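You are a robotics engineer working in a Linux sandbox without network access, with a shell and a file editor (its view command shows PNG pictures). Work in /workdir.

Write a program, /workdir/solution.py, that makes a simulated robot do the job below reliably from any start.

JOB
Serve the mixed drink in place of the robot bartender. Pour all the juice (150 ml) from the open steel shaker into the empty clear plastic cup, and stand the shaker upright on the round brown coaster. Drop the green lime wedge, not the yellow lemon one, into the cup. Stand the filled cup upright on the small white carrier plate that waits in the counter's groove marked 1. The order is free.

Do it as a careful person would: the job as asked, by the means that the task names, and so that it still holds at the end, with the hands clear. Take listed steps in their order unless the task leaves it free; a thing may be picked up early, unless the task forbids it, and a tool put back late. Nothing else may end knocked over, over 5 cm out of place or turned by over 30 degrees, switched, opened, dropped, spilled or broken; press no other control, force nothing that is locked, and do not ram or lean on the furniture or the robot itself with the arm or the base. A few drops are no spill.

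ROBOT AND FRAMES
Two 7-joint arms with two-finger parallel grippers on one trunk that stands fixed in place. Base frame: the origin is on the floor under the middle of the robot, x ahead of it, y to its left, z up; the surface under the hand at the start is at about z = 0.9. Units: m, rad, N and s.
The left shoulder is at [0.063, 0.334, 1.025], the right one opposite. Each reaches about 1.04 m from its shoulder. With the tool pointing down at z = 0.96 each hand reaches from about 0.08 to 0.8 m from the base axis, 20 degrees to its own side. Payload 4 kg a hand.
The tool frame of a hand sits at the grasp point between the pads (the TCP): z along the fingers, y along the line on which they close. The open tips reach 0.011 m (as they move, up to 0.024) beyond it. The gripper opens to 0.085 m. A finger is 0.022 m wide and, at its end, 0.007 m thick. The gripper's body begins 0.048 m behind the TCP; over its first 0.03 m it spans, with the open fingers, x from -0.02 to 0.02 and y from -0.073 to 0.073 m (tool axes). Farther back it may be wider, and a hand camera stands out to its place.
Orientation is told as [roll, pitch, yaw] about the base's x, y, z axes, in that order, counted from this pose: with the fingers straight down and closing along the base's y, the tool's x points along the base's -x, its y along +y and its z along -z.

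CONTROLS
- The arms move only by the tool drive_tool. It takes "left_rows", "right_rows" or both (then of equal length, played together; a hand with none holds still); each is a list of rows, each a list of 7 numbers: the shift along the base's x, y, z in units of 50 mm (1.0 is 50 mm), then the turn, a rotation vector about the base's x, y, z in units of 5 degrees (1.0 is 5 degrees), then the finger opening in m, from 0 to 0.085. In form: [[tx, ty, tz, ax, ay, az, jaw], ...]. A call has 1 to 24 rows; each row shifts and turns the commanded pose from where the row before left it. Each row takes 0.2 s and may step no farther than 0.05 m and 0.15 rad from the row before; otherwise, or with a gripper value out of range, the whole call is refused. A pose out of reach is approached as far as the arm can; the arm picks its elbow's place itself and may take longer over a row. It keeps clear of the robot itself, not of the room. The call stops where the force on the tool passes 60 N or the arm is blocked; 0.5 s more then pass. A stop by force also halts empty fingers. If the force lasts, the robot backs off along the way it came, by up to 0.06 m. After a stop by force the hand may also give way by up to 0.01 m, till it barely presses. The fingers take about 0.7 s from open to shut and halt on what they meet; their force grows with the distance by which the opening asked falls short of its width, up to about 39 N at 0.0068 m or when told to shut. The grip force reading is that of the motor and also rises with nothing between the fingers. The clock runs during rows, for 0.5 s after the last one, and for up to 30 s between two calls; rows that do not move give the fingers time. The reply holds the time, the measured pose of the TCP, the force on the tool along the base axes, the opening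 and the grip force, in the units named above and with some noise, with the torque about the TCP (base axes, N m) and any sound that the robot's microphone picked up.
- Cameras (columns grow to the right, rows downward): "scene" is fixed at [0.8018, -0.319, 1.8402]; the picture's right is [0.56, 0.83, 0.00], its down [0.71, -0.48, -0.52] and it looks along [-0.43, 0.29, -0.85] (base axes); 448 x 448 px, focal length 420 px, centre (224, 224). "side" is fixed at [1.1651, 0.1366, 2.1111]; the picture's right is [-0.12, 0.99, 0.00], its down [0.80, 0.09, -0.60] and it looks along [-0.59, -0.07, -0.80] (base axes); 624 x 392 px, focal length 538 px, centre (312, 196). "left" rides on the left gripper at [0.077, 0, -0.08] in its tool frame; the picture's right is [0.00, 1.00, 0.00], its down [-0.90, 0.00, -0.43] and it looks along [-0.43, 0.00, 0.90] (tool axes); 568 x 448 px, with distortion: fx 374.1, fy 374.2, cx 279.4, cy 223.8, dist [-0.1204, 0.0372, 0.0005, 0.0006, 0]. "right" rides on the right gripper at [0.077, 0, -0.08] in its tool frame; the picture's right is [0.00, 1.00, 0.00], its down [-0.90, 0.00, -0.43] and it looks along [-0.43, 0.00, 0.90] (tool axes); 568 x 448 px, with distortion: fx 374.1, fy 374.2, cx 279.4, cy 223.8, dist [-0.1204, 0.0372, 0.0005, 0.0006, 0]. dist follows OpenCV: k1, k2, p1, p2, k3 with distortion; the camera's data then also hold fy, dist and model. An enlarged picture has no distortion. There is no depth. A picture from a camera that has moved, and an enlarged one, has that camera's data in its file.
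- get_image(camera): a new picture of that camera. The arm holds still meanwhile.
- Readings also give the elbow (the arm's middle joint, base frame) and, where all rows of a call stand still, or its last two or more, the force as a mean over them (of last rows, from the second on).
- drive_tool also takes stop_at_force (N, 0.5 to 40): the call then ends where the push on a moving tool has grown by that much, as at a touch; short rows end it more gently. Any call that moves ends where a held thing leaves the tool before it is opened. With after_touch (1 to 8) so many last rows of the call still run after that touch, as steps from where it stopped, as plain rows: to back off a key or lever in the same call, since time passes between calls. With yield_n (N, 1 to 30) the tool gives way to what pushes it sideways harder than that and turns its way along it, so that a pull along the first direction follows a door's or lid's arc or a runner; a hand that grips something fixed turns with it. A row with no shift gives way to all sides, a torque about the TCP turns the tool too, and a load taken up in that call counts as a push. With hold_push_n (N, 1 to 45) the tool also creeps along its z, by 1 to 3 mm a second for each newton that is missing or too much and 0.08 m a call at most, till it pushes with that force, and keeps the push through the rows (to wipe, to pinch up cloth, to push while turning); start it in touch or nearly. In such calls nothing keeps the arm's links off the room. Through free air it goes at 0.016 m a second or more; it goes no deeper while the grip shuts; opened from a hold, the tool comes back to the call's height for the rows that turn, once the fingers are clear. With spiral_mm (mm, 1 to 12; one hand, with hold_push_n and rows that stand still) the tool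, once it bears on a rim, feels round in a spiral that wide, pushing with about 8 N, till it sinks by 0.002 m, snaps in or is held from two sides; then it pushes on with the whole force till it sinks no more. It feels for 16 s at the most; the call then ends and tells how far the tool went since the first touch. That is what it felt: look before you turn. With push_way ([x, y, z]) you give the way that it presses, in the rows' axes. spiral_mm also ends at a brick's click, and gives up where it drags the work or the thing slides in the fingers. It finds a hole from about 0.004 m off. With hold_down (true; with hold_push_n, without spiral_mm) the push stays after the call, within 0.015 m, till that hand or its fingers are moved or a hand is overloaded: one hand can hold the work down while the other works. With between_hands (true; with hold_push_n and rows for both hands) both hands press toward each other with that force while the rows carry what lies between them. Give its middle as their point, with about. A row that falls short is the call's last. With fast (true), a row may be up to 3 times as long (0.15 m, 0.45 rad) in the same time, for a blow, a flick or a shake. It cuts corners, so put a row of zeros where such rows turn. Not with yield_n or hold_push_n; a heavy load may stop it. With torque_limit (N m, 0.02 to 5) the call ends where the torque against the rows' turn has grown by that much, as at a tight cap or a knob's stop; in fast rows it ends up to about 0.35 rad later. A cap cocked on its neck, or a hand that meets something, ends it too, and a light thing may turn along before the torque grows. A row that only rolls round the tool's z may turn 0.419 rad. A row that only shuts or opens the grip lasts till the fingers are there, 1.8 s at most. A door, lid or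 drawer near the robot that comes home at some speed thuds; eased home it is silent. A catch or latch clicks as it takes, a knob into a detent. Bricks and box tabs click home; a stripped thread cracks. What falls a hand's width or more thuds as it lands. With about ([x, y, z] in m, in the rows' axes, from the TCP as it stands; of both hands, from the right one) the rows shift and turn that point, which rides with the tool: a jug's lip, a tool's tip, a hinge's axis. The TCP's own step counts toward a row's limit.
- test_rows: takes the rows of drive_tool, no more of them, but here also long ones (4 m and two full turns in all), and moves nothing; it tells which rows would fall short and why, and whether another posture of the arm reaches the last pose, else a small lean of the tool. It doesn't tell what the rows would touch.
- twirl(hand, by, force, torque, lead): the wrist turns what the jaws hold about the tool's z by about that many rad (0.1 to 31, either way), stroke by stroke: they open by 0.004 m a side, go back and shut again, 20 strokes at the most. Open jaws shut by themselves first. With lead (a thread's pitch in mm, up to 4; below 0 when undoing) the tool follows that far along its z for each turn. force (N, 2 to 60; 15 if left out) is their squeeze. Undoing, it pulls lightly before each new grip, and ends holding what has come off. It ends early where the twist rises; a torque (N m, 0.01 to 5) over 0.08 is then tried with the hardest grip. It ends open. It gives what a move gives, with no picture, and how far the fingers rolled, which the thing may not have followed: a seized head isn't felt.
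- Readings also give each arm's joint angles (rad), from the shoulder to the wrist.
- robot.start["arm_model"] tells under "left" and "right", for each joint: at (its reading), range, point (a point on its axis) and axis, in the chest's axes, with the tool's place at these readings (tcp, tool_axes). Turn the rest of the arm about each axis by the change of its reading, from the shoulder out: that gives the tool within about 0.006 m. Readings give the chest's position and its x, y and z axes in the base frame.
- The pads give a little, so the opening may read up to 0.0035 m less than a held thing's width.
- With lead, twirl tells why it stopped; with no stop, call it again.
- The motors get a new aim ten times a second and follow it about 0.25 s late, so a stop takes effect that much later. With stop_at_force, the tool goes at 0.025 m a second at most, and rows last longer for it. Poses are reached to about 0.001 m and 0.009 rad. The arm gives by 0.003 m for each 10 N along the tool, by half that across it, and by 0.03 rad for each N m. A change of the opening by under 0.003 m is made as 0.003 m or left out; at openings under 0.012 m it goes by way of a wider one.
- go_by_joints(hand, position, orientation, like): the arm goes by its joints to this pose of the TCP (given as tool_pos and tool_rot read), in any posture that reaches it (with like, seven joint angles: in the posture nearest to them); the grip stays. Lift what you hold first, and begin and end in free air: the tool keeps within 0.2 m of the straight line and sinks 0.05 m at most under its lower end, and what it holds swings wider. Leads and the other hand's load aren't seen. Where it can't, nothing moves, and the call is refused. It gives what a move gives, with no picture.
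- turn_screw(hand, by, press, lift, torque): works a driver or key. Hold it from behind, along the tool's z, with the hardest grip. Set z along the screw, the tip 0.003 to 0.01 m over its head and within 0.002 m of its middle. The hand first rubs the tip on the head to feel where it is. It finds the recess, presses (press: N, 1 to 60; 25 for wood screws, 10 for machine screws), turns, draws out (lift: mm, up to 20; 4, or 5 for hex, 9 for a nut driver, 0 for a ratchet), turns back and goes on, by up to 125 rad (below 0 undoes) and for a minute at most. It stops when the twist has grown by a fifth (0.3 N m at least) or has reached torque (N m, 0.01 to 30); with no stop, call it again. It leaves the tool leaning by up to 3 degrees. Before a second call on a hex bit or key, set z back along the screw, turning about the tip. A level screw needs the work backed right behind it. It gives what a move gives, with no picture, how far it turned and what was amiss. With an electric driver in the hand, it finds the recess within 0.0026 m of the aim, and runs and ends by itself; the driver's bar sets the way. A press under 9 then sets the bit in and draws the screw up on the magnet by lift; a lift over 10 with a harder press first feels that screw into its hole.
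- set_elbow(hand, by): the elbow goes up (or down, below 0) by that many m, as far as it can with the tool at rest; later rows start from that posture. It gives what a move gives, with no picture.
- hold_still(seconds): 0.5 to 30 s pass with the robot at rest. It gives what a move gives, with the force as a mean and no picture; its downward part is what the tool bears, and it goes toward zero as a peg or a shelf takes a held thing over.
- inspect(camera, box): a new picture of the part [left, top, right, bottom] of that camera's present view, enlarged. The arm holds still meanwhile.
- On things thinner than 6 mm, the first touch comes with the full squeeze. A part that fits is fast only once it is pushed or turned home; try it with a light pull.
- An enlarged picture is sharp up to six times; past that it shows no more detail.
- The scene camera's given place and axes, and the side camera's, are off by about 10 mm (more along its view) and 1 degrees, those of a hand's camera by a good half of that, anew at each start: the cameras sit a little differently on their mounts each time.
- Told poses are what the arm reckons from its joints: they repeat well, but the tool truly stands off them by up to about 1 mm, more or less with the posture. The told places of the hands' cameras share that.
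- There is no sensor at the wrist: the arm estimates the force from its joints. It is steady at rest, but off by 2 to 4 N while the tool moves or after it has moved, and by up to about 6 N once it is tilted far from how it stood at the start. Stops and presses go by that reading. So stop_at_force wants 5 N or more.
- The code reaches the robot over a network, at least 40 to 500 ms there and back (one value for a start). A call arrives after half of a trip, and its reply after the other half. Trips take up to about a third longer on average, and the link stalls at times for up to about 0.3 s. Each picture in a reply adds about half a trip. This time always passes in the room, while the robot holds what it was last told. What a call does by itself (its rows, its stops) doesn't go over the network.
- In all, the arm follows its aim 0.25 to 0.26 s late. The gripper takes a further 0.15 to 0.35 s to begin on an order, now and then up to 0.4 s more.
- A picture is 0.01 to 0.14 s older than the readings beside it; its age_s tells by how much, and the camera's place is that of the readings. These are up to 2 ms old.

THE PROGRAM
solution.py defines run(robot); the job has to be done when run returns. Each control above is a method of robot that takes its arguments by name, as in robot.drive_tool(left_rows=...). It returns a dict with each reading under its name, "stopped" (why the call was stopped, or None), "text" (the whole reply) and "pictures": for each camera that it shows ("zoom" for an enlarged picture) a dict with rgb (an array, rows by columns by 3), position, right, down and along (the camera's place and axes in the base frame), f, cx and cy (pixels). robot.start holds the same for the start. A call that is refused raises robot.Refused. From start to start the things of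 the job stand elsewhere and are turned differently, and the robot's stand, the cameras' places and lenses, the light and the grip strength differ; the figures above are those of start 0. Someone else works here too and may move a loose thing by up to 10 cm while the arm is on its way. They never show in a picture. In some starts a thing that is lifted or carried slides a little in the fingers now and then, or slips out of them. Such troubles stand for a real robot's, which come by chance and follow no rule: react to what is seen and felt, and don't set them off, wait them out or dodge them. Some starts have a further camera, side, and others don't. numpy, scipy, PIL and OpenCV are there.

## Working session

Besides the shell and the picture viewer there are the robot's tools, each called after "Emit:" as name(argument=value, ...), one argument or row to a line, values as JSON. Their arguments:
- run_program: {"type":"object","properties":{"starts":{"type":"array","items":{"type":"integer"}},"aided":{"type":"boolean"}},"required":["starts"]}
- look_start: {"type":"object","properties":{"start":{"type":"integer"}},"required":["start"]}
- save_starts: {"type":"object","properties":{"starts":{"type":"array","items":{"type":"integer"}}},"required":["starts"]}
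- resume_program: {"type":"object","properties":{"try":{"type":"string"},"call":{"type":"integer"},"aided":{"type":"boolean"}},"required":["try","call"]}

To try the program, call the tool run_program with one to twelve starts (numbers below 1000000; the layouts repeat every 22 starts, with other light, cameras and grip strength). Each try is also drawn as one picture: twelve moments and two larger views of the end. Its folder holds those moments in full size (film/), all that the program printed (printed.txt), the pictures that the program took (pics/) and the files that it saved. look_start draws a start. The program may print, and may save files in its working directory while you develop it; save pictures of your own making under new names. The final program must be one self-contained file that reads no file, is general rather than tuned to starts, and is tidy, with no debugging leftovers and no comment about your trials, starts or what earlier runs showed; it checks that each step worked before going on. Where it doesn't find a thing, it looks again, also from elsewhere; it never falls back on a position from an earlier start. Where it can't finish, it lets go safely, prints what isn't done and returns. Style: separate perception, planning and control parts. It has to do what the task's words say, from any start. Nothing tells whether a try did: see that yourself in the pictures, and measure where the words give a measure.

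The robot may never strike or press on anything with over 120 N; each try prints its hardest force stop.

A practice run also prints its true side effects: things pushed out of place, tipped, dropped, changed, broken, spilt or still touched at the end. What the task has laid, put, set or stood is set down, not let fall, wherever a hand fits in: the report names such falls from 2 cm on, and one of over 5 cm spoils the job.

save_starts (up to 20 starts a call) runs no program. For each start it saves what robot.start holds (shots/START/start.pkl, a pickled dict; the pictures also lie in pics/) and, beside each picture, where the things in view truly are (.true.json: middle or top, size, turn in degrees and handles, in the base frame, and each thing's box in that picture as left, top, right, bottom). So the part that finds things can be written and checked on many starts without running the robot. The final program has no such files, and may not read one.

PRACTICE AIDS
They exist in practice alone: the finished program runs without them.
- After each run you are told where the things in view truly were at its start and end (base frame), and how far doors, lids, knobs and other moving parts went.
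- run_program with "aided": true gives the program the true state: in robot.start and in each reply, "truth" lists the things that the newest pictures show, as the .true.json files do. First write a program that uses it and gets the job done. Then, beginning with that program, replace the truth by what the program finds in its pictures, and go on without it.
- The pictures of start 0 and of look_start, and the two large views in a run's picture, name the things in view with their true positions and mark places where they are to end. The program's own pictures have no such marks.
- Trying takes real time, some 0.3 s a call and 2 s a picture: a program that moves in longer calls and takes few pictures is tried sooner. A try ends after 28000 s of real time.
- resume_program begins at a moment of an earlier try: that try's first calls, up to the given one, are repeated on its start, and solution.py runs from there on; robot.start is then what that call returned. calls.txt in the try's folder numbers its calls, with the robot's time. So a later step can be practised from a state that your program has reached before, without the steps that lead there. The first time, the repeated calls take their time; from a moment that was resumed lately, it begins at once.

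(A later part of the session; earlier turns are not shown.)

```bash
                                      [32, 44], self.obstacles(hand) + swept, self.obstacles(hand, "cup"), shunned)
            if self.travel(hand, plans) and "cup" in self.look(hand):
                return {"cup"}
            shunned.append(self.body.aim[hand])
        return set()

    def pour(self):
        body, hand = self.body, self.take("shaker", "cup", "coaster")
        plan, _ = self.close_in(hand, "cup", lambda: self.planner.pour(
            self.stance(hand), self.places["cup"], self.loads[hand].grasp.spout, self.obstacles(hand, "cup")),
            lambda chosen: self.watch_cup(OTHER[hand], chosen))
        way = [body.aim[hand]]
        try:
            for stage, pace in zip([plan.legs[1][-2:], *plan.legs[2:]], [GENTLE, *POURING_PACES]):
                poses = [over_cup(pose, self.loads[hand].hold, self.places["cup"]) for pose in stage[1:]]
                body.follow(hand, np.array([way[-1], *poses]), pace)
                way += poses
                self.view(hand)
            body.wait(3)
            drained = tilt_of(body.pose(hand) @ self.loads[hand].hold) > 97 * DEG
        finally:
            body.follow(hand, np.array([body.aim[hand], *way[::-1]]), Pace(0.02, 0.07))
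        if not drained:
            raise Trouble("the shaker was not tilted far enough to drain")
        self.poured = any(shows_juice(self.view(camera), self.places["cup"]) for camera in (OTHER[hand], *self.fixed_cameras))
        self.poured = self.poured or shows_juice(self.examine(OTHER[hand], "cup"), self.places["cup"])
        if not self.poured:
            raise Trouble("no juice shows in the cup")

    def stand(self, name):
        """Stand a vessel on what is meant for it, and see that it stands upright in the middle."""
        base = STANDS[name][0]
        if not self.poured:
            raise Trouble("the juice is not poured yet")
        hand = next(iter(self.loads), None) or self.take(name, base)
        plan, _ = self.close_in(hand, base, lambda: self.planner.put(self.stance(hand), [self.spot_for(name)],
                                                                     self.obstacles(hand)))
        self.set_down(hand, self.spot_for(name), plan.note[1])
        self.examine(hand, name)
        if apart(self.places[name], self.places[base]) > CENTRED:
            raise Trouble(f"the {name} stands off the middle of the {base}")


def attempt(action):
    """Do something. Tells the trouble that stopped it, if any."""
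    try:
        action()
    except Trouble as trouble:
        return trouble
    return None


def run(robot):
    bartender = Bartender(robot)
    steps = {"drop the lime into the cup": bartender.add_lime,
             "pour the juice": bartender.pour,
             "stand the shaker on the coaster": lambda: bartender.stand("shaker"),
             "stand the cup on the carrier plate": lambda: bartender.stand("cup")}
    troubles = dict.fromkeys(steps, "not begun")
    # A step that fails twice waits for the next round, by when the other steps may have made room for it.
    for _, step, _ in product(range(3), steps, range(2)):
        if troubles[step]:
            troubles[step] = attempt(steps[step])
            if troubles[step]:
                attempt(bartender.let_go)
                if bartender.loads:
                    break
    for hand in HANDS:
        attempt(lambda: bartender.rest(hand))
    for step, trouble in troubles.items():
        if trouble:
            print(f"Not done: {step} ({trouble}).")
E
cd dev; cat > overlay.py <<'E'


import pickle,time,inspect as _insp,traceback
np.set_printoptions(precision=3,suppress=True,linewidth=200)
NAMES={'shaker':'left steel shaker','cup':'clear plastic cup','coaster':'coaster','lime':'lime wedge','lemon':'lemon wedge','plate':'first lane plate'}
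TRUTH={}; LOG=[]; OUT=open('out.txt','w'); N=[0]; B=[None]
def say(*a):
    print(N[0],*a,file=OUT,flush=True)
    if str(a[0]).isupper(): print(N[0],*a)
def where(): return '/'.join(f.function for f in _insp.stack()[2:9] if f.function in vars(Bartender) and f.function not in('view','look','travel'))
def true_pose(n,T=TRUTH):
    t=T[NAMES[n]]
    if n=='plate': return shift(t['top'])@turn(Z,-0.13)
    P=shift([*t['centre'][:2],t['foot_top_z'][0]])@turn(Z,(0 if n in('cup','coaster') else t['yaw']+(90 if n=='shaker' else 0))*DEG)
    return P@shift(-0.006*X) if n=='shaker' else P
def wrap(cls,name):
    def deco(f):
        old=getattr(cls,name); setattr(cls,name,lambda s,*a,**k:f(old,s,*a,**k))
    return deco
@wrap(Body,'call')
def _(old,s,c,**a):
    N[0]+=1; r=old(s,c,**a)
    if c=='get_image':
      for t in r.get('truth') or []:
        o=TRUTH.get(t['name']); n=[k for k in NAMES if NAMES[k]==t['name']]
        if o and n and 'centre' in t and n[0] in B[0].places and length(np.subtract(o['centre'],t['centre']))>0.006 and abs(o['centre'][2]-t['centre'][2])<0.002: say('MOVED',n[0],o['centre'],t['centre'],o['yaw'],t['yaw'])
        TRUTH[t['name']]=t
    if r['stopped']: say('stop' if 'as much as was asked' in r['stopped'] else 'STOP',r['stopped'][:70])
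    if r.get('heard'): say('HEARD',r['heard'])
    if c=='test_rows' and ('would fall' in r['text'] or N[0]<2): say('test',where(),r['text'][:260])
    if c=='drive_tool' and 'short' in r['text']: say('SHORT',[l for l in r['text'].split('\n') if 'short' in l])
    return r
@wrap(Bartender,'view')
def _(old,s,camera):
    try: return old(s,camera)
    finally:
        R=s.body.readings
        LOG.append(dict(camera=camera,picture=R['pictures'][camera],truth=dict(TRUTH),fresh=[t['name'] for t in R.get('truth',[])],tag=where(),n=N[0],places=dict(s.places),mounting=s.mountings.get(camera),grips={h:l.grasp.grip for h,l in s.loads.items()},stances={h:tuple(s.stance(h)._replace(pose=s.body.pose(h))) for h in HANDS}))
        if camera in s.loads and s.loads[camera].name!='lime':
            l=s.loads[camera]; n=l.name; P=s.body.pose(camera); W=P@l.hold; d=l.hold@l.grasp.grip; x=''
            if NAMES[n] in LOG[-1]['fresh']:
                t=TRUTH[NAMES[n]]; c=carried(W,[{'shaker':(0.006,0,0.082),'cup':(0,0,0.0465)}[n]])[0]; x=f"err {np.round(1000*(t['centre']-c)@P[:3,:3])} true tilt {t['tilt']}"
            say('held',n,'slide',round(d[2,3]*1e3),'swing',round(turn_between(np.eye(4),d)[1]/DEG),'tilt',round(tilt_of(W)/DEG),x,s.body.width(camera))
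@wrap(Bartender,'travel')
def _(old,s,hand,plans):
    say('travel',hand,where(),len(plans),[round(float(p.cost),1) for p in plans[:2]]); p=old(s,hand,plans)
    if not p: say('NOWAY',hand,where())
    return p
@wrap(Scene,'note')
def _(old,s,n,sg):
    b=s.places.get(n); old(s,n,sg); P=s.places[n]; x=''
    if NAMES[n] in TRUTH: T=true_pose(n); x=f'err {np.round(1000*(P-T)[:2,3],1)} {round(wrapped(bearing(P[:3,0])-bearing(T[:3,0]))/DEG)}'
    say('JUMP' if b is not None and change(b,P)>UNMOVED else 'note',n,P[:3,3],round(bearing(P[:3,0])/DEG),round(sg.spread*1e3,1),len(s.sightings[n]),x)
@wrap(Scene,'doubt')
def _(old,s,n): say('DOUBT',n,where()); old(s,n)
@wrap(Bartender,'__init__')
def _(old,s,robot): old(s,robot); B[0]=s
_attempt=attempt
def attempt(a):
    t=_attempt(a)
    if t: say('TROUBLE',t)
    return t
_run=run
def run(robot):
    TRUTH.update({t['name']:t for t in robot.start.get('truth',[])}); t0=time.time()
    try: _run(robot)
    finally: pickle.dump(LOG,open('log.pkl','wb')); say('real',round(time.time()-t0),'cpu',round(time.process_time()))
E
cat > build.sh <<'E'
cd /workdir; cat src/p[0-4]*.py > solution.py; [ "$1" = final ] || cat dev/overlay.py >> solution.py
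python3 -c "import ast;ast.parse(open('solution.py').read())"; python3 -m pyflakes solution.py 2>/dev/null | head
E
sh build.sh; sed -i '/^def finger_solids/,+2d' data.py
```

```text
(no output)
```

Emit:
run_program(
  starts=[16,17],
  aided=true,
)

```text
start 16: the program ran to its end; ended at 279 s after 144 calls; force stops 0; side effects: none; picture: runs/015_start16/film.png
truly, at the start (base frame, m): left steel shaker middle [0.322, 0.162, 0.982], turned 45.0 degrees; clear plastic cup middle [0.354, -0.101, 0.947], turned -13.0 degrees; coaster middle [0.524, 0.267, 0.903], turned -117.0 degrees; lime wedge middle [0.6, 0.137, 0.91], turned 129.0 degrees; first lane plate top [0.411, -0.319, 0.886], turned -90.0 degrees; left steel shaker lid middle [0.282, 0.202, 1.115], turned to 95.0 degrees (shut 0.0, open 105.0); left steel shaker clip middle [0.401, 0.149, 1.039], turned to 50.0 degrees (shut 0.0, open 50.0); first lane carrier middle [0.429, -0.322, 0.885], slid to 0.9 (shut 0.0, open 0.9)
truly, at the end (base frame, m): left steel shaker middle [0.526, 0.27, 0.988], turned -150.0 degrees; clear plastic cup middle [0.41, -0.319, 0.933], turned -52.0 degrees; coaster middle [0.524, 0.266, 0.903], turned -117.0 degrees; lime wedge middle [0.402, -0.316, 0.898], turned 74.0 degrees; first lane plate top [0.411, -0.32, 0.886], turned -90.0 degrees
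truly, parts that move: left steel shaker lid turns from 0 (shut) to 105 (open) degrees: 95 at the start, 94.7 to 95.1 on the way, 94.7 at the end; left steel shaker clip turns from 0 (shut) to 50 (open) degrees: 50 at the start, 50 to 50 on the way, 50 at the end; first lane carrier slides from 0 (shut) to 900 (open) mm: 900 at the start, 899.5 to 900 on the way, 899.6 at the end
39 JUMP lime [ 0.349 -0.099  0.908] 74 2.6 2 err [5.2 1.3] -5
138 JUMP cup [ 0.411 -0.319  0.886] -7 1.4 2 err [1.3 0.1] -7

start 17: the program ran to its end; ended at 323 s after 179 calls; force stops 0; side effects: none; picture: runs/015_start17/film.png
truly, at the start (base frame, m): left steel shaker middle [0.247, 0.158, 0.982], turned 12.0 degrees; clear plastic cup middle [0.251, -0.081, 0.947], turned 10.0 degrees; coaster middle [0.603, 0.308, 0.903], turned 79.0 degrees; lime wedge middle [0.621, 0.006, 0.91], turned -154.0 degrees; first lane plate top [0.411, -0.319, 0.886], turned -90.0 degrees; left steel shaker lid middle [0.235, 0.214, 1.115], turned to 95.0 degrees (shut 0.0, open 105.0); left steel shaker clip middle [0.306, 0.105, 1.039], turned to 50.0 degrees (shut 0.0, open 50.0); lemon wedge middle [0.497, 0.1, 0.912], turned -90.0 degrees; first lane carrier middle [0.429, -0.322, 0.885], slid to 0.9 (shut 0.0, open 0.9)
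truly, at the end (base frame, m): left steel shaker middle [0.608, 0.306, 0.988], turned -151.0 degrees; clear plastic cup middle [0.413, -0.32, 0.933], turned -26.0 degrees; coaster middle [0.603, 0.307, 0.903], turned 79.0 degrees; lime wedge middle [0.407, -0.332, 0.906], turned 153.0 degrees; first lane plate top [0.411, -0.32, 0.886], turned -90.0 degrees; left steel shaker clip middle [0.536, 0.341, 1.045], turned to 50.0 degrees (shut 0.0, open 50.0)
truly, parts that move: left steel shaker lid turns from 0 (shut) to 105 (open) degrees: 95 at the start, 94.9 to 95 on the way, 95 at the end; left steel shaker clip turns from 0 (shut) to 50 (open) degrees: 50 at the start, 50 to 50 on the way, 50 at the end; first lane carrier slides from 0 (shut) to 900 (open) mm: 900 at the start, 899.6 to 900 on the way, 899.6 at the end
30 STOP stopped in row 7 (right hand): the held thing left the tool; the comma
30 TROUBLE the right arm was stopped: stopped in row 7 (right hand): the held thing left the tool; the commanded pose is now the measured one
30 DOUBT lime let_go
54 JUMP lime [0.619 0.005 0.9  ] 8 7.3 1 err [-2.8 -3.4] -178
173 JUMP cup [ 0.414 -0.32   0.886] -7 1.3 2 err [0.7 0. ] -7
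```

```bash
cd /workdir; ls; ls runs | tail -30; wc -l src/*.py dev/overlay.py; cat dev/build.sh
```

```text
dev
pics
runs
shots
solution.py
src
start0
006_start8
007_start2
008_start2
009_start2
010_start2
011_start0
011_start3
012_start1
012_start10
012_start4
012_start5
012_start6
012_start7
012_start8
012_start9
013_start11
013_start12
013_start13
013_start14
013_start15
013_start16
013_start17
013_start18
013_start19
013_start20
013_start21
013_start4
014_start11
015_start16
015_start17
  150 src/p0_shapes.py
  336 src/p1_perception.py
  343 src/p2_planning.py
  104 src/p3_control.py
  354 src/p4_job.py
   67 dev/overlay.py
 1354 total
cd /workdir; cat src/p[0-4]*.py > solution.py; [ "$1" = final ] || cat dev/overlay.py >> solution.py
python3 -c "import ast;ast.parse(open('solution.py').read())"; python3 -m pyflakes solution.py 2>/dev/null | head
```

```bash
cd /workdir; cat src/p0_shapes.py src/p1_perception.py
```

```text
"""Serve a mixed drink: lime into the cup, juice into the cup, shaker onto the coaster, cup onto the carrier.

Shaker and cup are wider than the gripper, so each is pinched by its wall at the rim.
The parts of this file: geometry and shapes, perception, planning, control, and the job itself.
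"""
from collections import namedtuple
from copy import copy
from itertools import product

import cv2
import numpy as np
from scipy import ndimage
from scipy.spatial.transform import Rotation

# ======================================================================================================
# Geometry and shapes
# ======================================================================================================

DEG = np.pi / 180
X, Y, Z = np.eye(3)
HANDS = ("left", "right")
SIDE = {"left": 1, "right": -1}
OTHER = {"left": "right", "right": "left"}


def frame(rotation=np.eye(3), position=(0, 0, 0)):
    """A pose as a 4 x 4 matrix, or a stack of them."""
    rotation, position = np.asarray(rotation, float), np.asarray(position, float)
    pose = np.zeros(np.broadcast_shapes(rotation.shape[:-2], position.shape[:-1]) + (4, 4))
    pose[..., :3, :3], pose[..., :3, 3], pose[..., 3, 3] = rotation, position, 1
    return pose


def shift(vector):
    return frame(position=vector)


def turn(axis, angle):
    return frame(Rotation.from_rotvec(np.multiply.outer(angle, axis)).as_matrix())


def inverse(pose):
    return np.linalg.inv(pose)


def carried(pose, points):
    """Points given in a pose's frame, told in its parent's frame."""
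    return np.asarray(points) @ np.swapaxes(pose[..., :3, :3], -1, -2) + pose[..., None, :3, 3]


def turn_between(first, second):
    return Rotation.from_matrix(second[..., :3, :3] @ np.swapaxes(first[..., :3, :3], -1, -2)).as_rotvec()


def heading(angle):
    return np.stack([np.cos(angle), np.sin(angle), np.zeros_like(angle, float)], -1)


def bearing(vector):
    return np.arctan2(vector[1], vector[0])


def length(vectors):
    return np.linalg.norm(vectors, axis=-1)


def unit(vectors):
    return vectors / np.maximum(length(vectors), 1e-12)[..., None]


def wrapped(angle):
    return (angle + np.pi) % (2 * np.pi) - np.pi


def grid(*axes):
    return np.stack(np.meshgrid(*axes, indexing="ij"), -1).reshape(-1, len(axes))


def span(reach, step):
    return np.arange(-round(reach / step), round(reach / step) + 1) * step


def eased(share):
    return share * share * (3 - 2 * share)


def apart(first, second):
    """The level distance between two poses."""
    return length(first[:2, 3] - second[:2, 3])


def change(first, second):
    """How far a thing of a hand's size moves between two poses, by shift and turn together."""
    return length(first[:3, 3] - second[:3, 3]) + 0.05 * length(turn_between(first, second))


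def tilt_of(pose):
    return np.arccos(np.clip(pose[2, 2], -1, 1))


# Every thing's frame has its origin in the middle of its foot and z up. The shaker's x points to the hinge
# of its lid, a wedge's x runs along it, and the plate's x runs up the groove, toward the carrier's guard.
COUNTER_Z = 0.9
COASTER_RADIUS, COASTER_HEIGHT = 0.05, 0.006
PLATE_RADIUS, PLATE_DEPTH = 0.036, 0.014
WEDGES, WEDGE_HEIGHT = ("lime", "lemon"), 0.02
Vessel = namedtuple("Vessel", "height rim foot wall taper")
SHAKER = Vessel(height=0.157, rim=0.0485, foot=0.052, wall=0.048, taper=0.0)
CUP = Vessel(height=0.092, rim=0.042, foot=0.028, wall=0.0415, taper=13 * DEG)
VESSELS = {"shaker": SHAKER, "cup": CUP}
LID = shift([0.062, 0, 0.215]) @ turn(Y, 95 * DEG)
LID_RADIUS = 0.053
CLIP = turn(Z, 218 * DEG) @ shift([0.054, 0, 0.125]) @ turn(Y, 50 * DEG)
CLIP_LENGTH = 0.05

FINGERS_DOWN = frame(np.diag([-1.0, 1.0, -1.0]))
FINGERTIP = 0.024
WRIST = 0.309
HAND_CAMERA = np.array([0.077, 0, -0.08])
JAW_OPEN = 0.085


Cylinder = namedtuple("Cylinder", "start end radius")


def rod(pose, low, high, radius):
    return Cylinder(*carried(pose, [low * Z, high * Z]), radius)


def solids(name, pose):
    """Cylinders that cover a thing."""
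    if name == "shaker":
        lid, tab = pose @ LID, pose @ LID @ turn(Y, -90 * DEG)
        return [rod(pose, 0, SHAKER.height + 0.005, 0.055), rod(pose @ shift(0.05 * X), 0.06, SHAKER.height, 0.02),
                rod(lid, -0.015, 0.012, LID_RADIUS + 0.004), rod(tab, LID_RADIUS, LID_RADIUS + 0.018, 0.014),
                rod(pose @ CLIP, 0, CLIP_LENGTH, 0.016)]
    if name == "cup":
        return [rod(pose, 0, CUP.height, CUP.rim + 0.003)]
    if name in WEDGES:
        return [rod(pose @ shift(0.01 * Z) @ turn(Y, 90 * DEG), -0.03, 0.03, 0.014)]
    return []


def finger_solids(tool, width):
    """Cylinders that cover the fingers and their links."""
    pad, tip = width / 2, FINGERTIP - 0.13 * width
    parts = [((pad + 0.003, tip), (pad + 0.003, -0.03), 0.0135), ((pad + 0.012, tip - 0.02), (pad + 0.016, -0.04), 0.016),
             ((pad + 0.012, -0.03), (0.06, -0.065), 0.02)]
    return [Cylinder(*carried(tool, [(0, side * y, z) for y, z in ends]), radius)
            for *ends, radius in parts for side in (-1, 1)]


# ======================================================================================================
# Perception
# ======================================================================================================

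WORK_MIDDLE, WORK_REACH = np.array([0.48, 0.08]), np.array([0.4, 0.62])
YAWS = np.arange(-180, 180) * DEG


def blurred(image, sigma):
    return cv2.GaussianBlur(image, (0, 0), sigma)


class View:
    """A picture freed of distortion, with its camera's place and maps of its edges, colours and clear parts."""

    def __init__(self, picture, mounting=None):
        axes = Rotation.from_matrix(np.c_[picture["right"], picture["down"], picture["along"]]).as_matrix()
        self.place = frame(axes, picture["position"]) @ (np.eye(4) if mounting is None else mounting)
        self.eye, self.slack = self.place[:3, 3], (1.5 if mounting is None else 0.3) * DEG
        self.focal, border = picture["f"], 24
        lens = np.array([[self.focal, 0, picture["cx"]], [0, picture.get("fy", self.focal), picture["cy"]], Z])
        self.centre = lens[:2, 2] + border
        plain = np.array([[self.focal, 0, self.centre[0]], [0, self.focal, self.centre[1]], Z])
        rgb = np.asarray(picture["rgb"], np.float32)
        maps = cv2.initUndistortRectifyMap(lens, np.array(picture.get("dist", np.zeros(5))), None, plain,
                                           (rgb.shape[1] + 2 * border, rgb.shape[0] + 2 * border), cv2.CV_32F)
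        self.clear = cv2.remap(np.ones(rgb.shape[:2], np.float32), *maps, cv2.INTER_NEAREST)
        self.rgb = blurred(np.maximum(cv2.remap(rgb, *maps, cv2.INTER_CUBIC, borderMode=cv2.BORDER_REFLECT), 0), 1.0)

        # Edges are kept by their doubled angle, so that steps and thin lines of either contrast count alike.
        rows, columns = np.gradient(self.rgb, axis=(0, 1))
        doubled = np.dstack([(columns ** 2 - rows ** 2).sum(2), 2 * (columns * rows).sum(2)])
        energy = blurred((columns ** 2 + rows ** 2).sum(2), 2.0)
        self.edges = blurred(doubled, 1.0) / (energy + 1.5 * np.median(energy) + 0.05)[..., None]
        self.rough_edges = blurred(self.edges, 2.5)

    def pixels(self, points):
        local = (points - self.eye) @ self.place[:3, :3]
        return np.clip(self.centre + self.focal * local[..., :2] / np.maximum(local[..., 2:], 1e-6), -9999, 9999)

    def on_level(self, pixels, z):
        """Where the rays through pixels meet a level plane."""
        rays = np.c_[(pixels - self.centre) / self.focal, np.ones(len(pixels))] @ self.place[:3, :3].T
        return (self.eye + rays * (z - self.eye[2]) / np.minimum(rays[:, 2:], -0.01))[:, :2]

    def spread(self, point):
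        """How far off this view may place a point of known height."""
        return self.slack * length(self.eye - point) ** 2 / max(self.eye[2] - point[2], 0.01)

    def sample(self, image, points):
        """An image's values where it shows the points, which come in rows."""
        return cv2.remap(image, self.pixels(points).astype(np.float32), None, cv2.INTER_LINEAR)

    def past(self, screens):
        """This view with the parts left out that some cylinders cover."""
        view = copy(self)
        view.clear = self.clear.copy()
        for start, end, radius in screens:
            across = heading(np.arange(16) * 22.5 * DEG) @ np.linalg.svd([end - start])[2][::-1]
            points = (np.linspace(start, end, 8)[:, None] + radius * across).reshape(-1, 3)
            points = points[(points - self.eye) @ self.place[:3, 2] > 0.01]
            if len(points):
                cv2.fillConvexPoly(view.clear, cv2.convexHull(self.pixels(points).astype(np.int32)), 0)
        return view

    def fit(self, poses, outline, rough=False):
        """For each pose, how well the picture's edges run along the outline: about 1 if they do, else about 0."""
        first, second = carried(poses, outline[:, 0]), carried(poses, outline[:, 1])
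        across, down = np.moveaxis(unit(self.pixels(second) - self.pixels(first)), -1, 0)
        edges = self.sample(self.rough_edges if rough else self.edges, (first + second) / 2)
        clear = self.sample(self.clear, first)
        agreement = clear * (edges[..., 0] * (down ** 2 - across ** 2) - edges[..., 1] * 2 * across * down)
        return agreement.sum(1) / np.sqrt(len(outline) * np.maximum(clear.sum(1), 0.3 * len(outline)))

    def tinted(self, name):
        """Where the picture has a thing's colour, judged against the counter's."""
        tones = np.log(self.rgb + 6) @ np.float32([[1, 0, 0], [-1, 1, 1], [0, -1, 0]])
        counter = grid(np.arange(0.26, 0.8, 0.015), np.arange(-0.5, 0.7, 0.015), [COUNTER_Z])[None]
        shown = self.sample(tones, counter)[self.sample(self.clear, counter) > 0.9]
        red, yellow, light = np.moveaxis(tones - np.median(shown if len(shown) > 9 else tones.reshape(-1, 3), 0), -1, 0)
        coloured, green = (yellow > 0.18) & (light > -1.4), red < 0.07 - 0.11 * yellow
        tints = {"lime": coloured & green,
                 "lemon": coloured & ~green & (red < 0.3) & (red < 0.38 * yellow),
                 "coaster": coloured & (red > 0.38 * yellow) & (red < 0.36) & (yellow < 0.6),
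                 "juice": coloured & (red > 0.3) & (yellow > 0.45),
                 "shaker": light < -0.55}
        return np.float32(tints[name]) * self.clear

    def tinted_share(self, name, points):
        """For rows of points, the share of those in clear view that have a thing's colour."""
        shown = np.maximum(self.sample(self.clear, points).sum(1), 0.15 * points.shape[1])
        return self.sample(self.tinted(name), points).sum(1) / shown


def ring(radius, z, count, first=0, last=360):
    """An arc as an outline. An outline is a row of short dashes, each given by its two ends."""
    angles = first + (last - first) * (np.arange(count)[:, None] + (0.45, 0.55)) / count
    return heading(angles * DEG) * radius + z * Z


def stroke(start, end, count):
    """A straight edge as an outline."""
    return start + (np.arange(count)[:, None, None] + [[0.45], [0.55]]) / count * np.subtract(end, start)


def mirrored(*outlines):
    return np.vstack([*outlines, np.vstack(outlines) * (1, -1, 1)])


def disc(radius, z):
    return np.vstack([ring(share * radius, z, count)[:, 0] for share, count in ((0.4, 5), (0.85, 11))])


def climb(merit, guess, steps):
    """The nearest peak of a function that rates rows of parameters, and its height."""
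    moves = grid(*[(0, -1, 1)] * len(guess)) * steps
    for scale in (1, 0.5, 0.25):
        for _ in range(8):
            merits = merit(guess + scale * moves)
            guess = guess + scale * moves[np.argmax(merits)]
            if np.argmax(merits) == 0:
                break
    return guess, merits.max()


def peaks(merit, rows, steps, count):
    """Some peaks of a function and their heights, climbed from rows that rate best roughly and lie well apart."""
    merits = np.concatenate([merit(part, rough=True) for part in np.array_split(rows, len(rows) // 4000 + 1)])
    for _ in range(count):
        guess = rows[np.argmax(merits)]
        merits[length((rows - guess) / steps) < 6] = -np.inf
        yield climb(merit, guess, steps)


def highest(rated):
    return max(rated, key=lambda pair: pair[1])


def mounting_of(view, tool):
    """How a hand's camera sits off its told place, judged by where it shows the open fingers, and how surely."""
    inner, outer, near, far, tip, heel = 0.0424, 0.05, 0.0099, -0.0105, 0.0092, -0.0259
    pads = mirrored(stroke((near, inner + 0.001, tip), (near, outer - 0.001, tip), 8),
                    stroke((near - 0.002, inner, tip), (far + 0.005, inner, tip + 0.0013), 10),
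                    stroke((far, inner, tip - 0.005), (far, inner, heel + 0.002), 16),
                    stroke((near, outer, tip - 0.001), (near, outer, heel + 0.001), 12),
                    stroke((near, inner + 0.003, heel), (near, outer - 0.001, heel), 4))

    def mountings(rows):
        return shift(rows[..., :3]) @ turn(Z, rows[..., 3])

    def merit(rows, rough=False):
        return view.fit(view.place @ inverse(view.place @ mountings(rows)) @ tool, pads, rough)

    rows = grid(span(0.018, 0.001), span(0.018, 0.001), span(0.03, 0.0025), [0])
    best, quality = highest(peaks(merit, rows, [0.0003, 0.0003, 0.0007, 0.2 * DEG], 6))
    return mountings(best), quality


# A round thing is placed by its core, which looks the same however it is turned. Its marks tell the turn,
# and its face has its colour.
CORES = {
    "shaker": np.vstack([ring(SHAKER.rim, 0.156, 40), ring(SHAKER.foot, 0.0025, 16)]),
    "cup": np.vstack([ring(CUP.rim, 0.091, 36), ring(0.0405, 0.077, 16), ring(0.025, 0.0025, 14)]),
    "coaster": ring(COASTER_RADIUS + 0.0005, 0.004, 40),
    "plate": np.vstack([ring(PLATE_RADIUS, 0.001, 20, 75, 285),
                        ring(0.0402, PLATE_DEPTH, 20, 95, 265),  # the groove's end
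                        ring(0.055, 0.0165, 14, -33, 33)]),  # the carrier's guard
}
MARKS = {
    "shaker": np.vstack([carried(LID, ring(LID_RADIUS - 0.001, 0, 32)),
                         carried(LID, mirrored(stroke((-0.056, 0.0118, 0), (-0.069, 0.0118, 0), 2),
                                               stroke((-0.07, 0, 0), (-0.07, 0.011, 0), 2))),  # the lid's tab
                         carried(CLIP, mirrored(stroke((0, 0.0077, 0.006), (0, 0.0077, 0.038), 10)))]),
    "plate": mirrored(stroke((0, 0.0403, 0), (0.12, 0.0403, 0), 6),  # the groove's sides
                      stroke((-0.166, 0.0052, 0), (-0.135, 0.0052, 0), 6),  # the stem of the 1
                      stroke((-0.1762, 0, 0), (-0.1762, 0.017, 0), 3)) + PLATE_DEPTH * Z,  # its foot
}
FACES = {"shaker": disc(SHAKER.rim, SHAKER.height), "coaster": disc(COASTER_RADIUS, COASTER_HEIGHT)}

# spread: how far off the spot may be. turns: how much speaks for each of the YAWS.
Sighting = namedtuple("Sighting", "spot spread turns")


def find_round(view, name, middle, reach, level):
    """The best match of a round thing in a patch of the counter, and how well it fits."""
    core = CORES[name]
    top = level + core[..., 2].max()
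    pixel = length(view.eye - (*np.clip(view.eye[:2], middle - reach, middle + reach), top)) / view.focal

    def poses(spots):
        return shift(np.c_[spots, np.full(len(spots), level)])

    def likely(spots):
        spots = spots[view.sample(view.clear, carried(poses(spots), core[::4, 0])).mean(1) > 0.4]
        if name in FACES and len(spots):
            return spots[view.tinted_share(name, carried(poses(spots), FACES[name])) > 0.5]
        return spots

    patch = middle + grid(*(span(extent, max(3.5 * pixel, 0.002)) for extent in reach))
    candidates = np.vstack([likely(part) for part in np.array_split(patch, len(patch) // 30000 + 1)])
    if not len(candidates):
        return None, 0.0
    spot, quality = highest(peaks(lambda spots, rough=False: view.fit(poses(spots), core, rough),
                                  candidates, [1.5 * pixel] * 2, 5))
    turns = view.fit(poses([spot]) @ turn(Z, YAWS), MARKS[name]) if name in MARKS else np.cos(YAWS)
    if name == "plate":
        quality = 0.36 * (quality + turns.max())
    return Sighting(spot, view.spread((*spot, top)), turns), quality


def find_wedge(view, name, middle, reach, level):
    """The best blob of a wedge's colour in a patch of the counter, and how near it comes to a wedge's size."""
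    z = level + WEDGE_HEIGHT / 2
    blobs, _ = ndimage.label(ndimage.binary_opening(ndimage.binary_closing(view.tinted(name), iterations=2)))
    rated = [(None, 0.0)]
    for label in np.flatnonzero(np.bincount(blobs.ravel())[1:] > 30) + 1:
        points = view.on_level(np.argwhere(blobs == label)[:, ::-1], z)
        axes = np.linalg.eigh(np.cov(points.T))[1]
        low, high = np.percentile(points @ axes, (1, 99), axis=0)
        sizes, spot = np.maximum(high - low, 0.001) / (0.024, 0.052), axes @ (low + high) / 2
        if (np.abs(spot - middle) < reach).all():
            sighting = Sighting(spot, 2 * view.spread((*spot, z)), np.cos(2 * (YAWS - bearing(axes[:, 1]))))
            rated.append((sighting, 1.2 * np.minimum(sizes, 1 / sizes).prod()))
    return highest(rated)


def shows_juice(view, cup):
    return view.tinted_share("juice", carried(cup, disc(0.028, 0.045))[None])[0] > 0.25


def shows_held_lime(view, tool):
    return view.tinted_share("lime", carried(tool, grid(span(0.02, 0.004), span(0.004, 0.004), [0.014]))[None])[0] > 0.15


def hold_of(view, name, tool, grip, before):
    """How a pinched vessel sits in the fingers now, in which it may have slid and swung, and how surely."""
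    vessel, pads, eye = VESSELS[name], shift(0.006 * Z), carried(grip @ inverse(tool), [view.eye])[0]
    rims = {"shaker": [ring(SHAKER.rim + 0.001, 0.1565, 60)], "cup": [ring(CUP.rim, 0.091, 48), ring(0.0405, 0.077, 30)]}
    edge = np.arccos(min((vessel.foot + (vessel.rim - vessel.foot) * eye[2] / vessel.height) / length(eye[:2]), 1))
    flank = stroke(vessel.foot * heading(edge), vessel.rim * heading(edge) + vessel.height * Z, 14)[:10]
    body = mirrored(flank, ring(vessel.foot, 0.002, 12, 0, edge / DEG))
    outline = np.vstack([*rims[name], carried(turn(Z, bearing(eye)), body)])

    def holds(rows):
        return pads @ turn(Y, rows[..., 1]) @ turn(X, rows[..., 2]) @ shift(rows[..., :1] * Z) @ inverse(grip @ pads)

    def merit(rows, rough=False):
        doubt = 0.02 * (rows[:, 2] / (2 * DEG)) ** 2 + 4 * np.abs(holds(rows)[:, 2, 3] - before[2, 3])
        return view.fit(tool @ holds(rows), outline, rough) - doubt

    rows = grid(np.arange(-0.008, 0.04, 0.0015), span(20, 1) * DEG, span(4.5, 1.5) * DEG)
    best, quality = highest(peaks(merit, rows, [0.0006, 0.4 * DEG, 0.4 * DEG], 5))
    return holds(best), quality


class Scene:
    """Where the things stand, pieced together from what the views have shown."""

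    THINGS = ("shaker", "coaster", "plate", "lime", "lemon", "cup")
    SURE, FAIR = 0.6, 0.45

    def __init__(self):
        self.places = {}
        self.sightings = {name: [] for name in self.THINGS}

    def knows(self, name):
        return bool(self.sightings.get(name))

    def doubt(self, name):
        """The thing has to be searched for anew. Until then its last place is still kept clear of."""
        self.sightings[name] = []

    def remove(self, name):
        """The thing is no longer on the counter."""
        del self.sightings[name], self.places[name]

    def expect(self, name, pose):
        self.places[name] = pose
        self.sightings[name] = [Sighting(pose[:2, 3], 0.006, np.cos(YAWS - bearing(pose[:3, 0])))]

    def level(self, name, spot):
        """The height at which a thing stands if it is at this spot."""
        base, reach, height = {"shaker": ("coaster", COASTER_RADIUS, COASTER_HEIGHT),
                               "cup": ("plate", 0.015, -PLATE_DEPTH), "lime": ("cup", CUP.foot, 0.008)}.get(name, (None, 0, 0))
        if base in self.places and length(self.places[base][:2, 3] - spot) < reach:
            return COUNTER_Z + height
        return COUNTER_Z - (PLATE_DEPTH if name == "plate" else 0)

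    def screens(self, name, view):
        """Cylinders that cover what could hide a thing or be taken for it."""
        for other, pose in self.places.items():
            beneath = name in self.places and apart(pose, self.places[name]) < 0.04
            if other == name or other in WEDGES or (name, other) == ("lime", "cup") or beneath and other not in VESSELS:
                continue
            for solid in solids(other, pose) or [rod(pose, 0, 0.01, COASTER_RADIUS)] * (name != "lime"):
                yield solid._replace(radius=solid.radius + min(view.spread(pose[:3, 3]), 0.025))

    def search(self, views):
        """Search the whole counter for the things whose place is not known."""
        for name in [name for name in self.THINGS if self.sightings.get(name) == []]:
            find, level = find_wedge if name in WEDGES else find_round, self.level(name, np.zeros(2))
            sighting, quality = highest(find(view.past(self.screens(name, view)), name, WORK_MIDDLE, WORK_REACH, level)
                                        for view in views)
            if quality > self.SURE:
                self.note(name, sighting)

    def track(self, view):
        """Look for the known things round their last places. Tells which of them the view shows."""
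        seen = set()
        for name in filter(self.knows, self.THINGS):
            find, last = find_wedge if name in WEDGES else find_round, self.places[name][:3, 3]
            if view.spread(last) > 0.006:
                continue
            sighting, quality = find(view.past(self.screens(name, view)), name, last[:2], np.full(2, 0.12), last[2])
            if quality < self.FAIR:
                continue
            spread = min(old.spread for old in self.sightings[name])
            in_place = length(sighting.spot - last[:2]) < 0.006 + 2 * (sighting.spread + spread)
            if in_place or quality > self.SURE:
                seen.add(name)
                if not in_place or sighting.spread < 1.8 * spread:
                    self.note(name, sighting)
        return seen

    def note(self, name, sighting):
        """Add a sighting to the earlier ones that agree with it."""
        agreeing = [old for old in self.sightings[name][-3:]
                    if length(old.spot - sighting.spot) < 0.003 + 1.5 * (old.spread + sighting.spread)]
        self.sightings[name] = agreeing + [sighting]
        spots, spreads, turns = map(np.array, zip(*self.sightings[name]))
        spot = np.average(spots, 0, spreads ** -2)
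        as_before = np.cos(YAWS - bearing(self.places.get(name, np.eye(4))[:3, 0]))
        yaw = YAWS[np.argmax(np.average(turns, 0, 1 / spreads) + 0.01 * as_before)]
        self.places[name] = shift((*spot, self.level(name, spot))) @ turn(Z, yaw)
```

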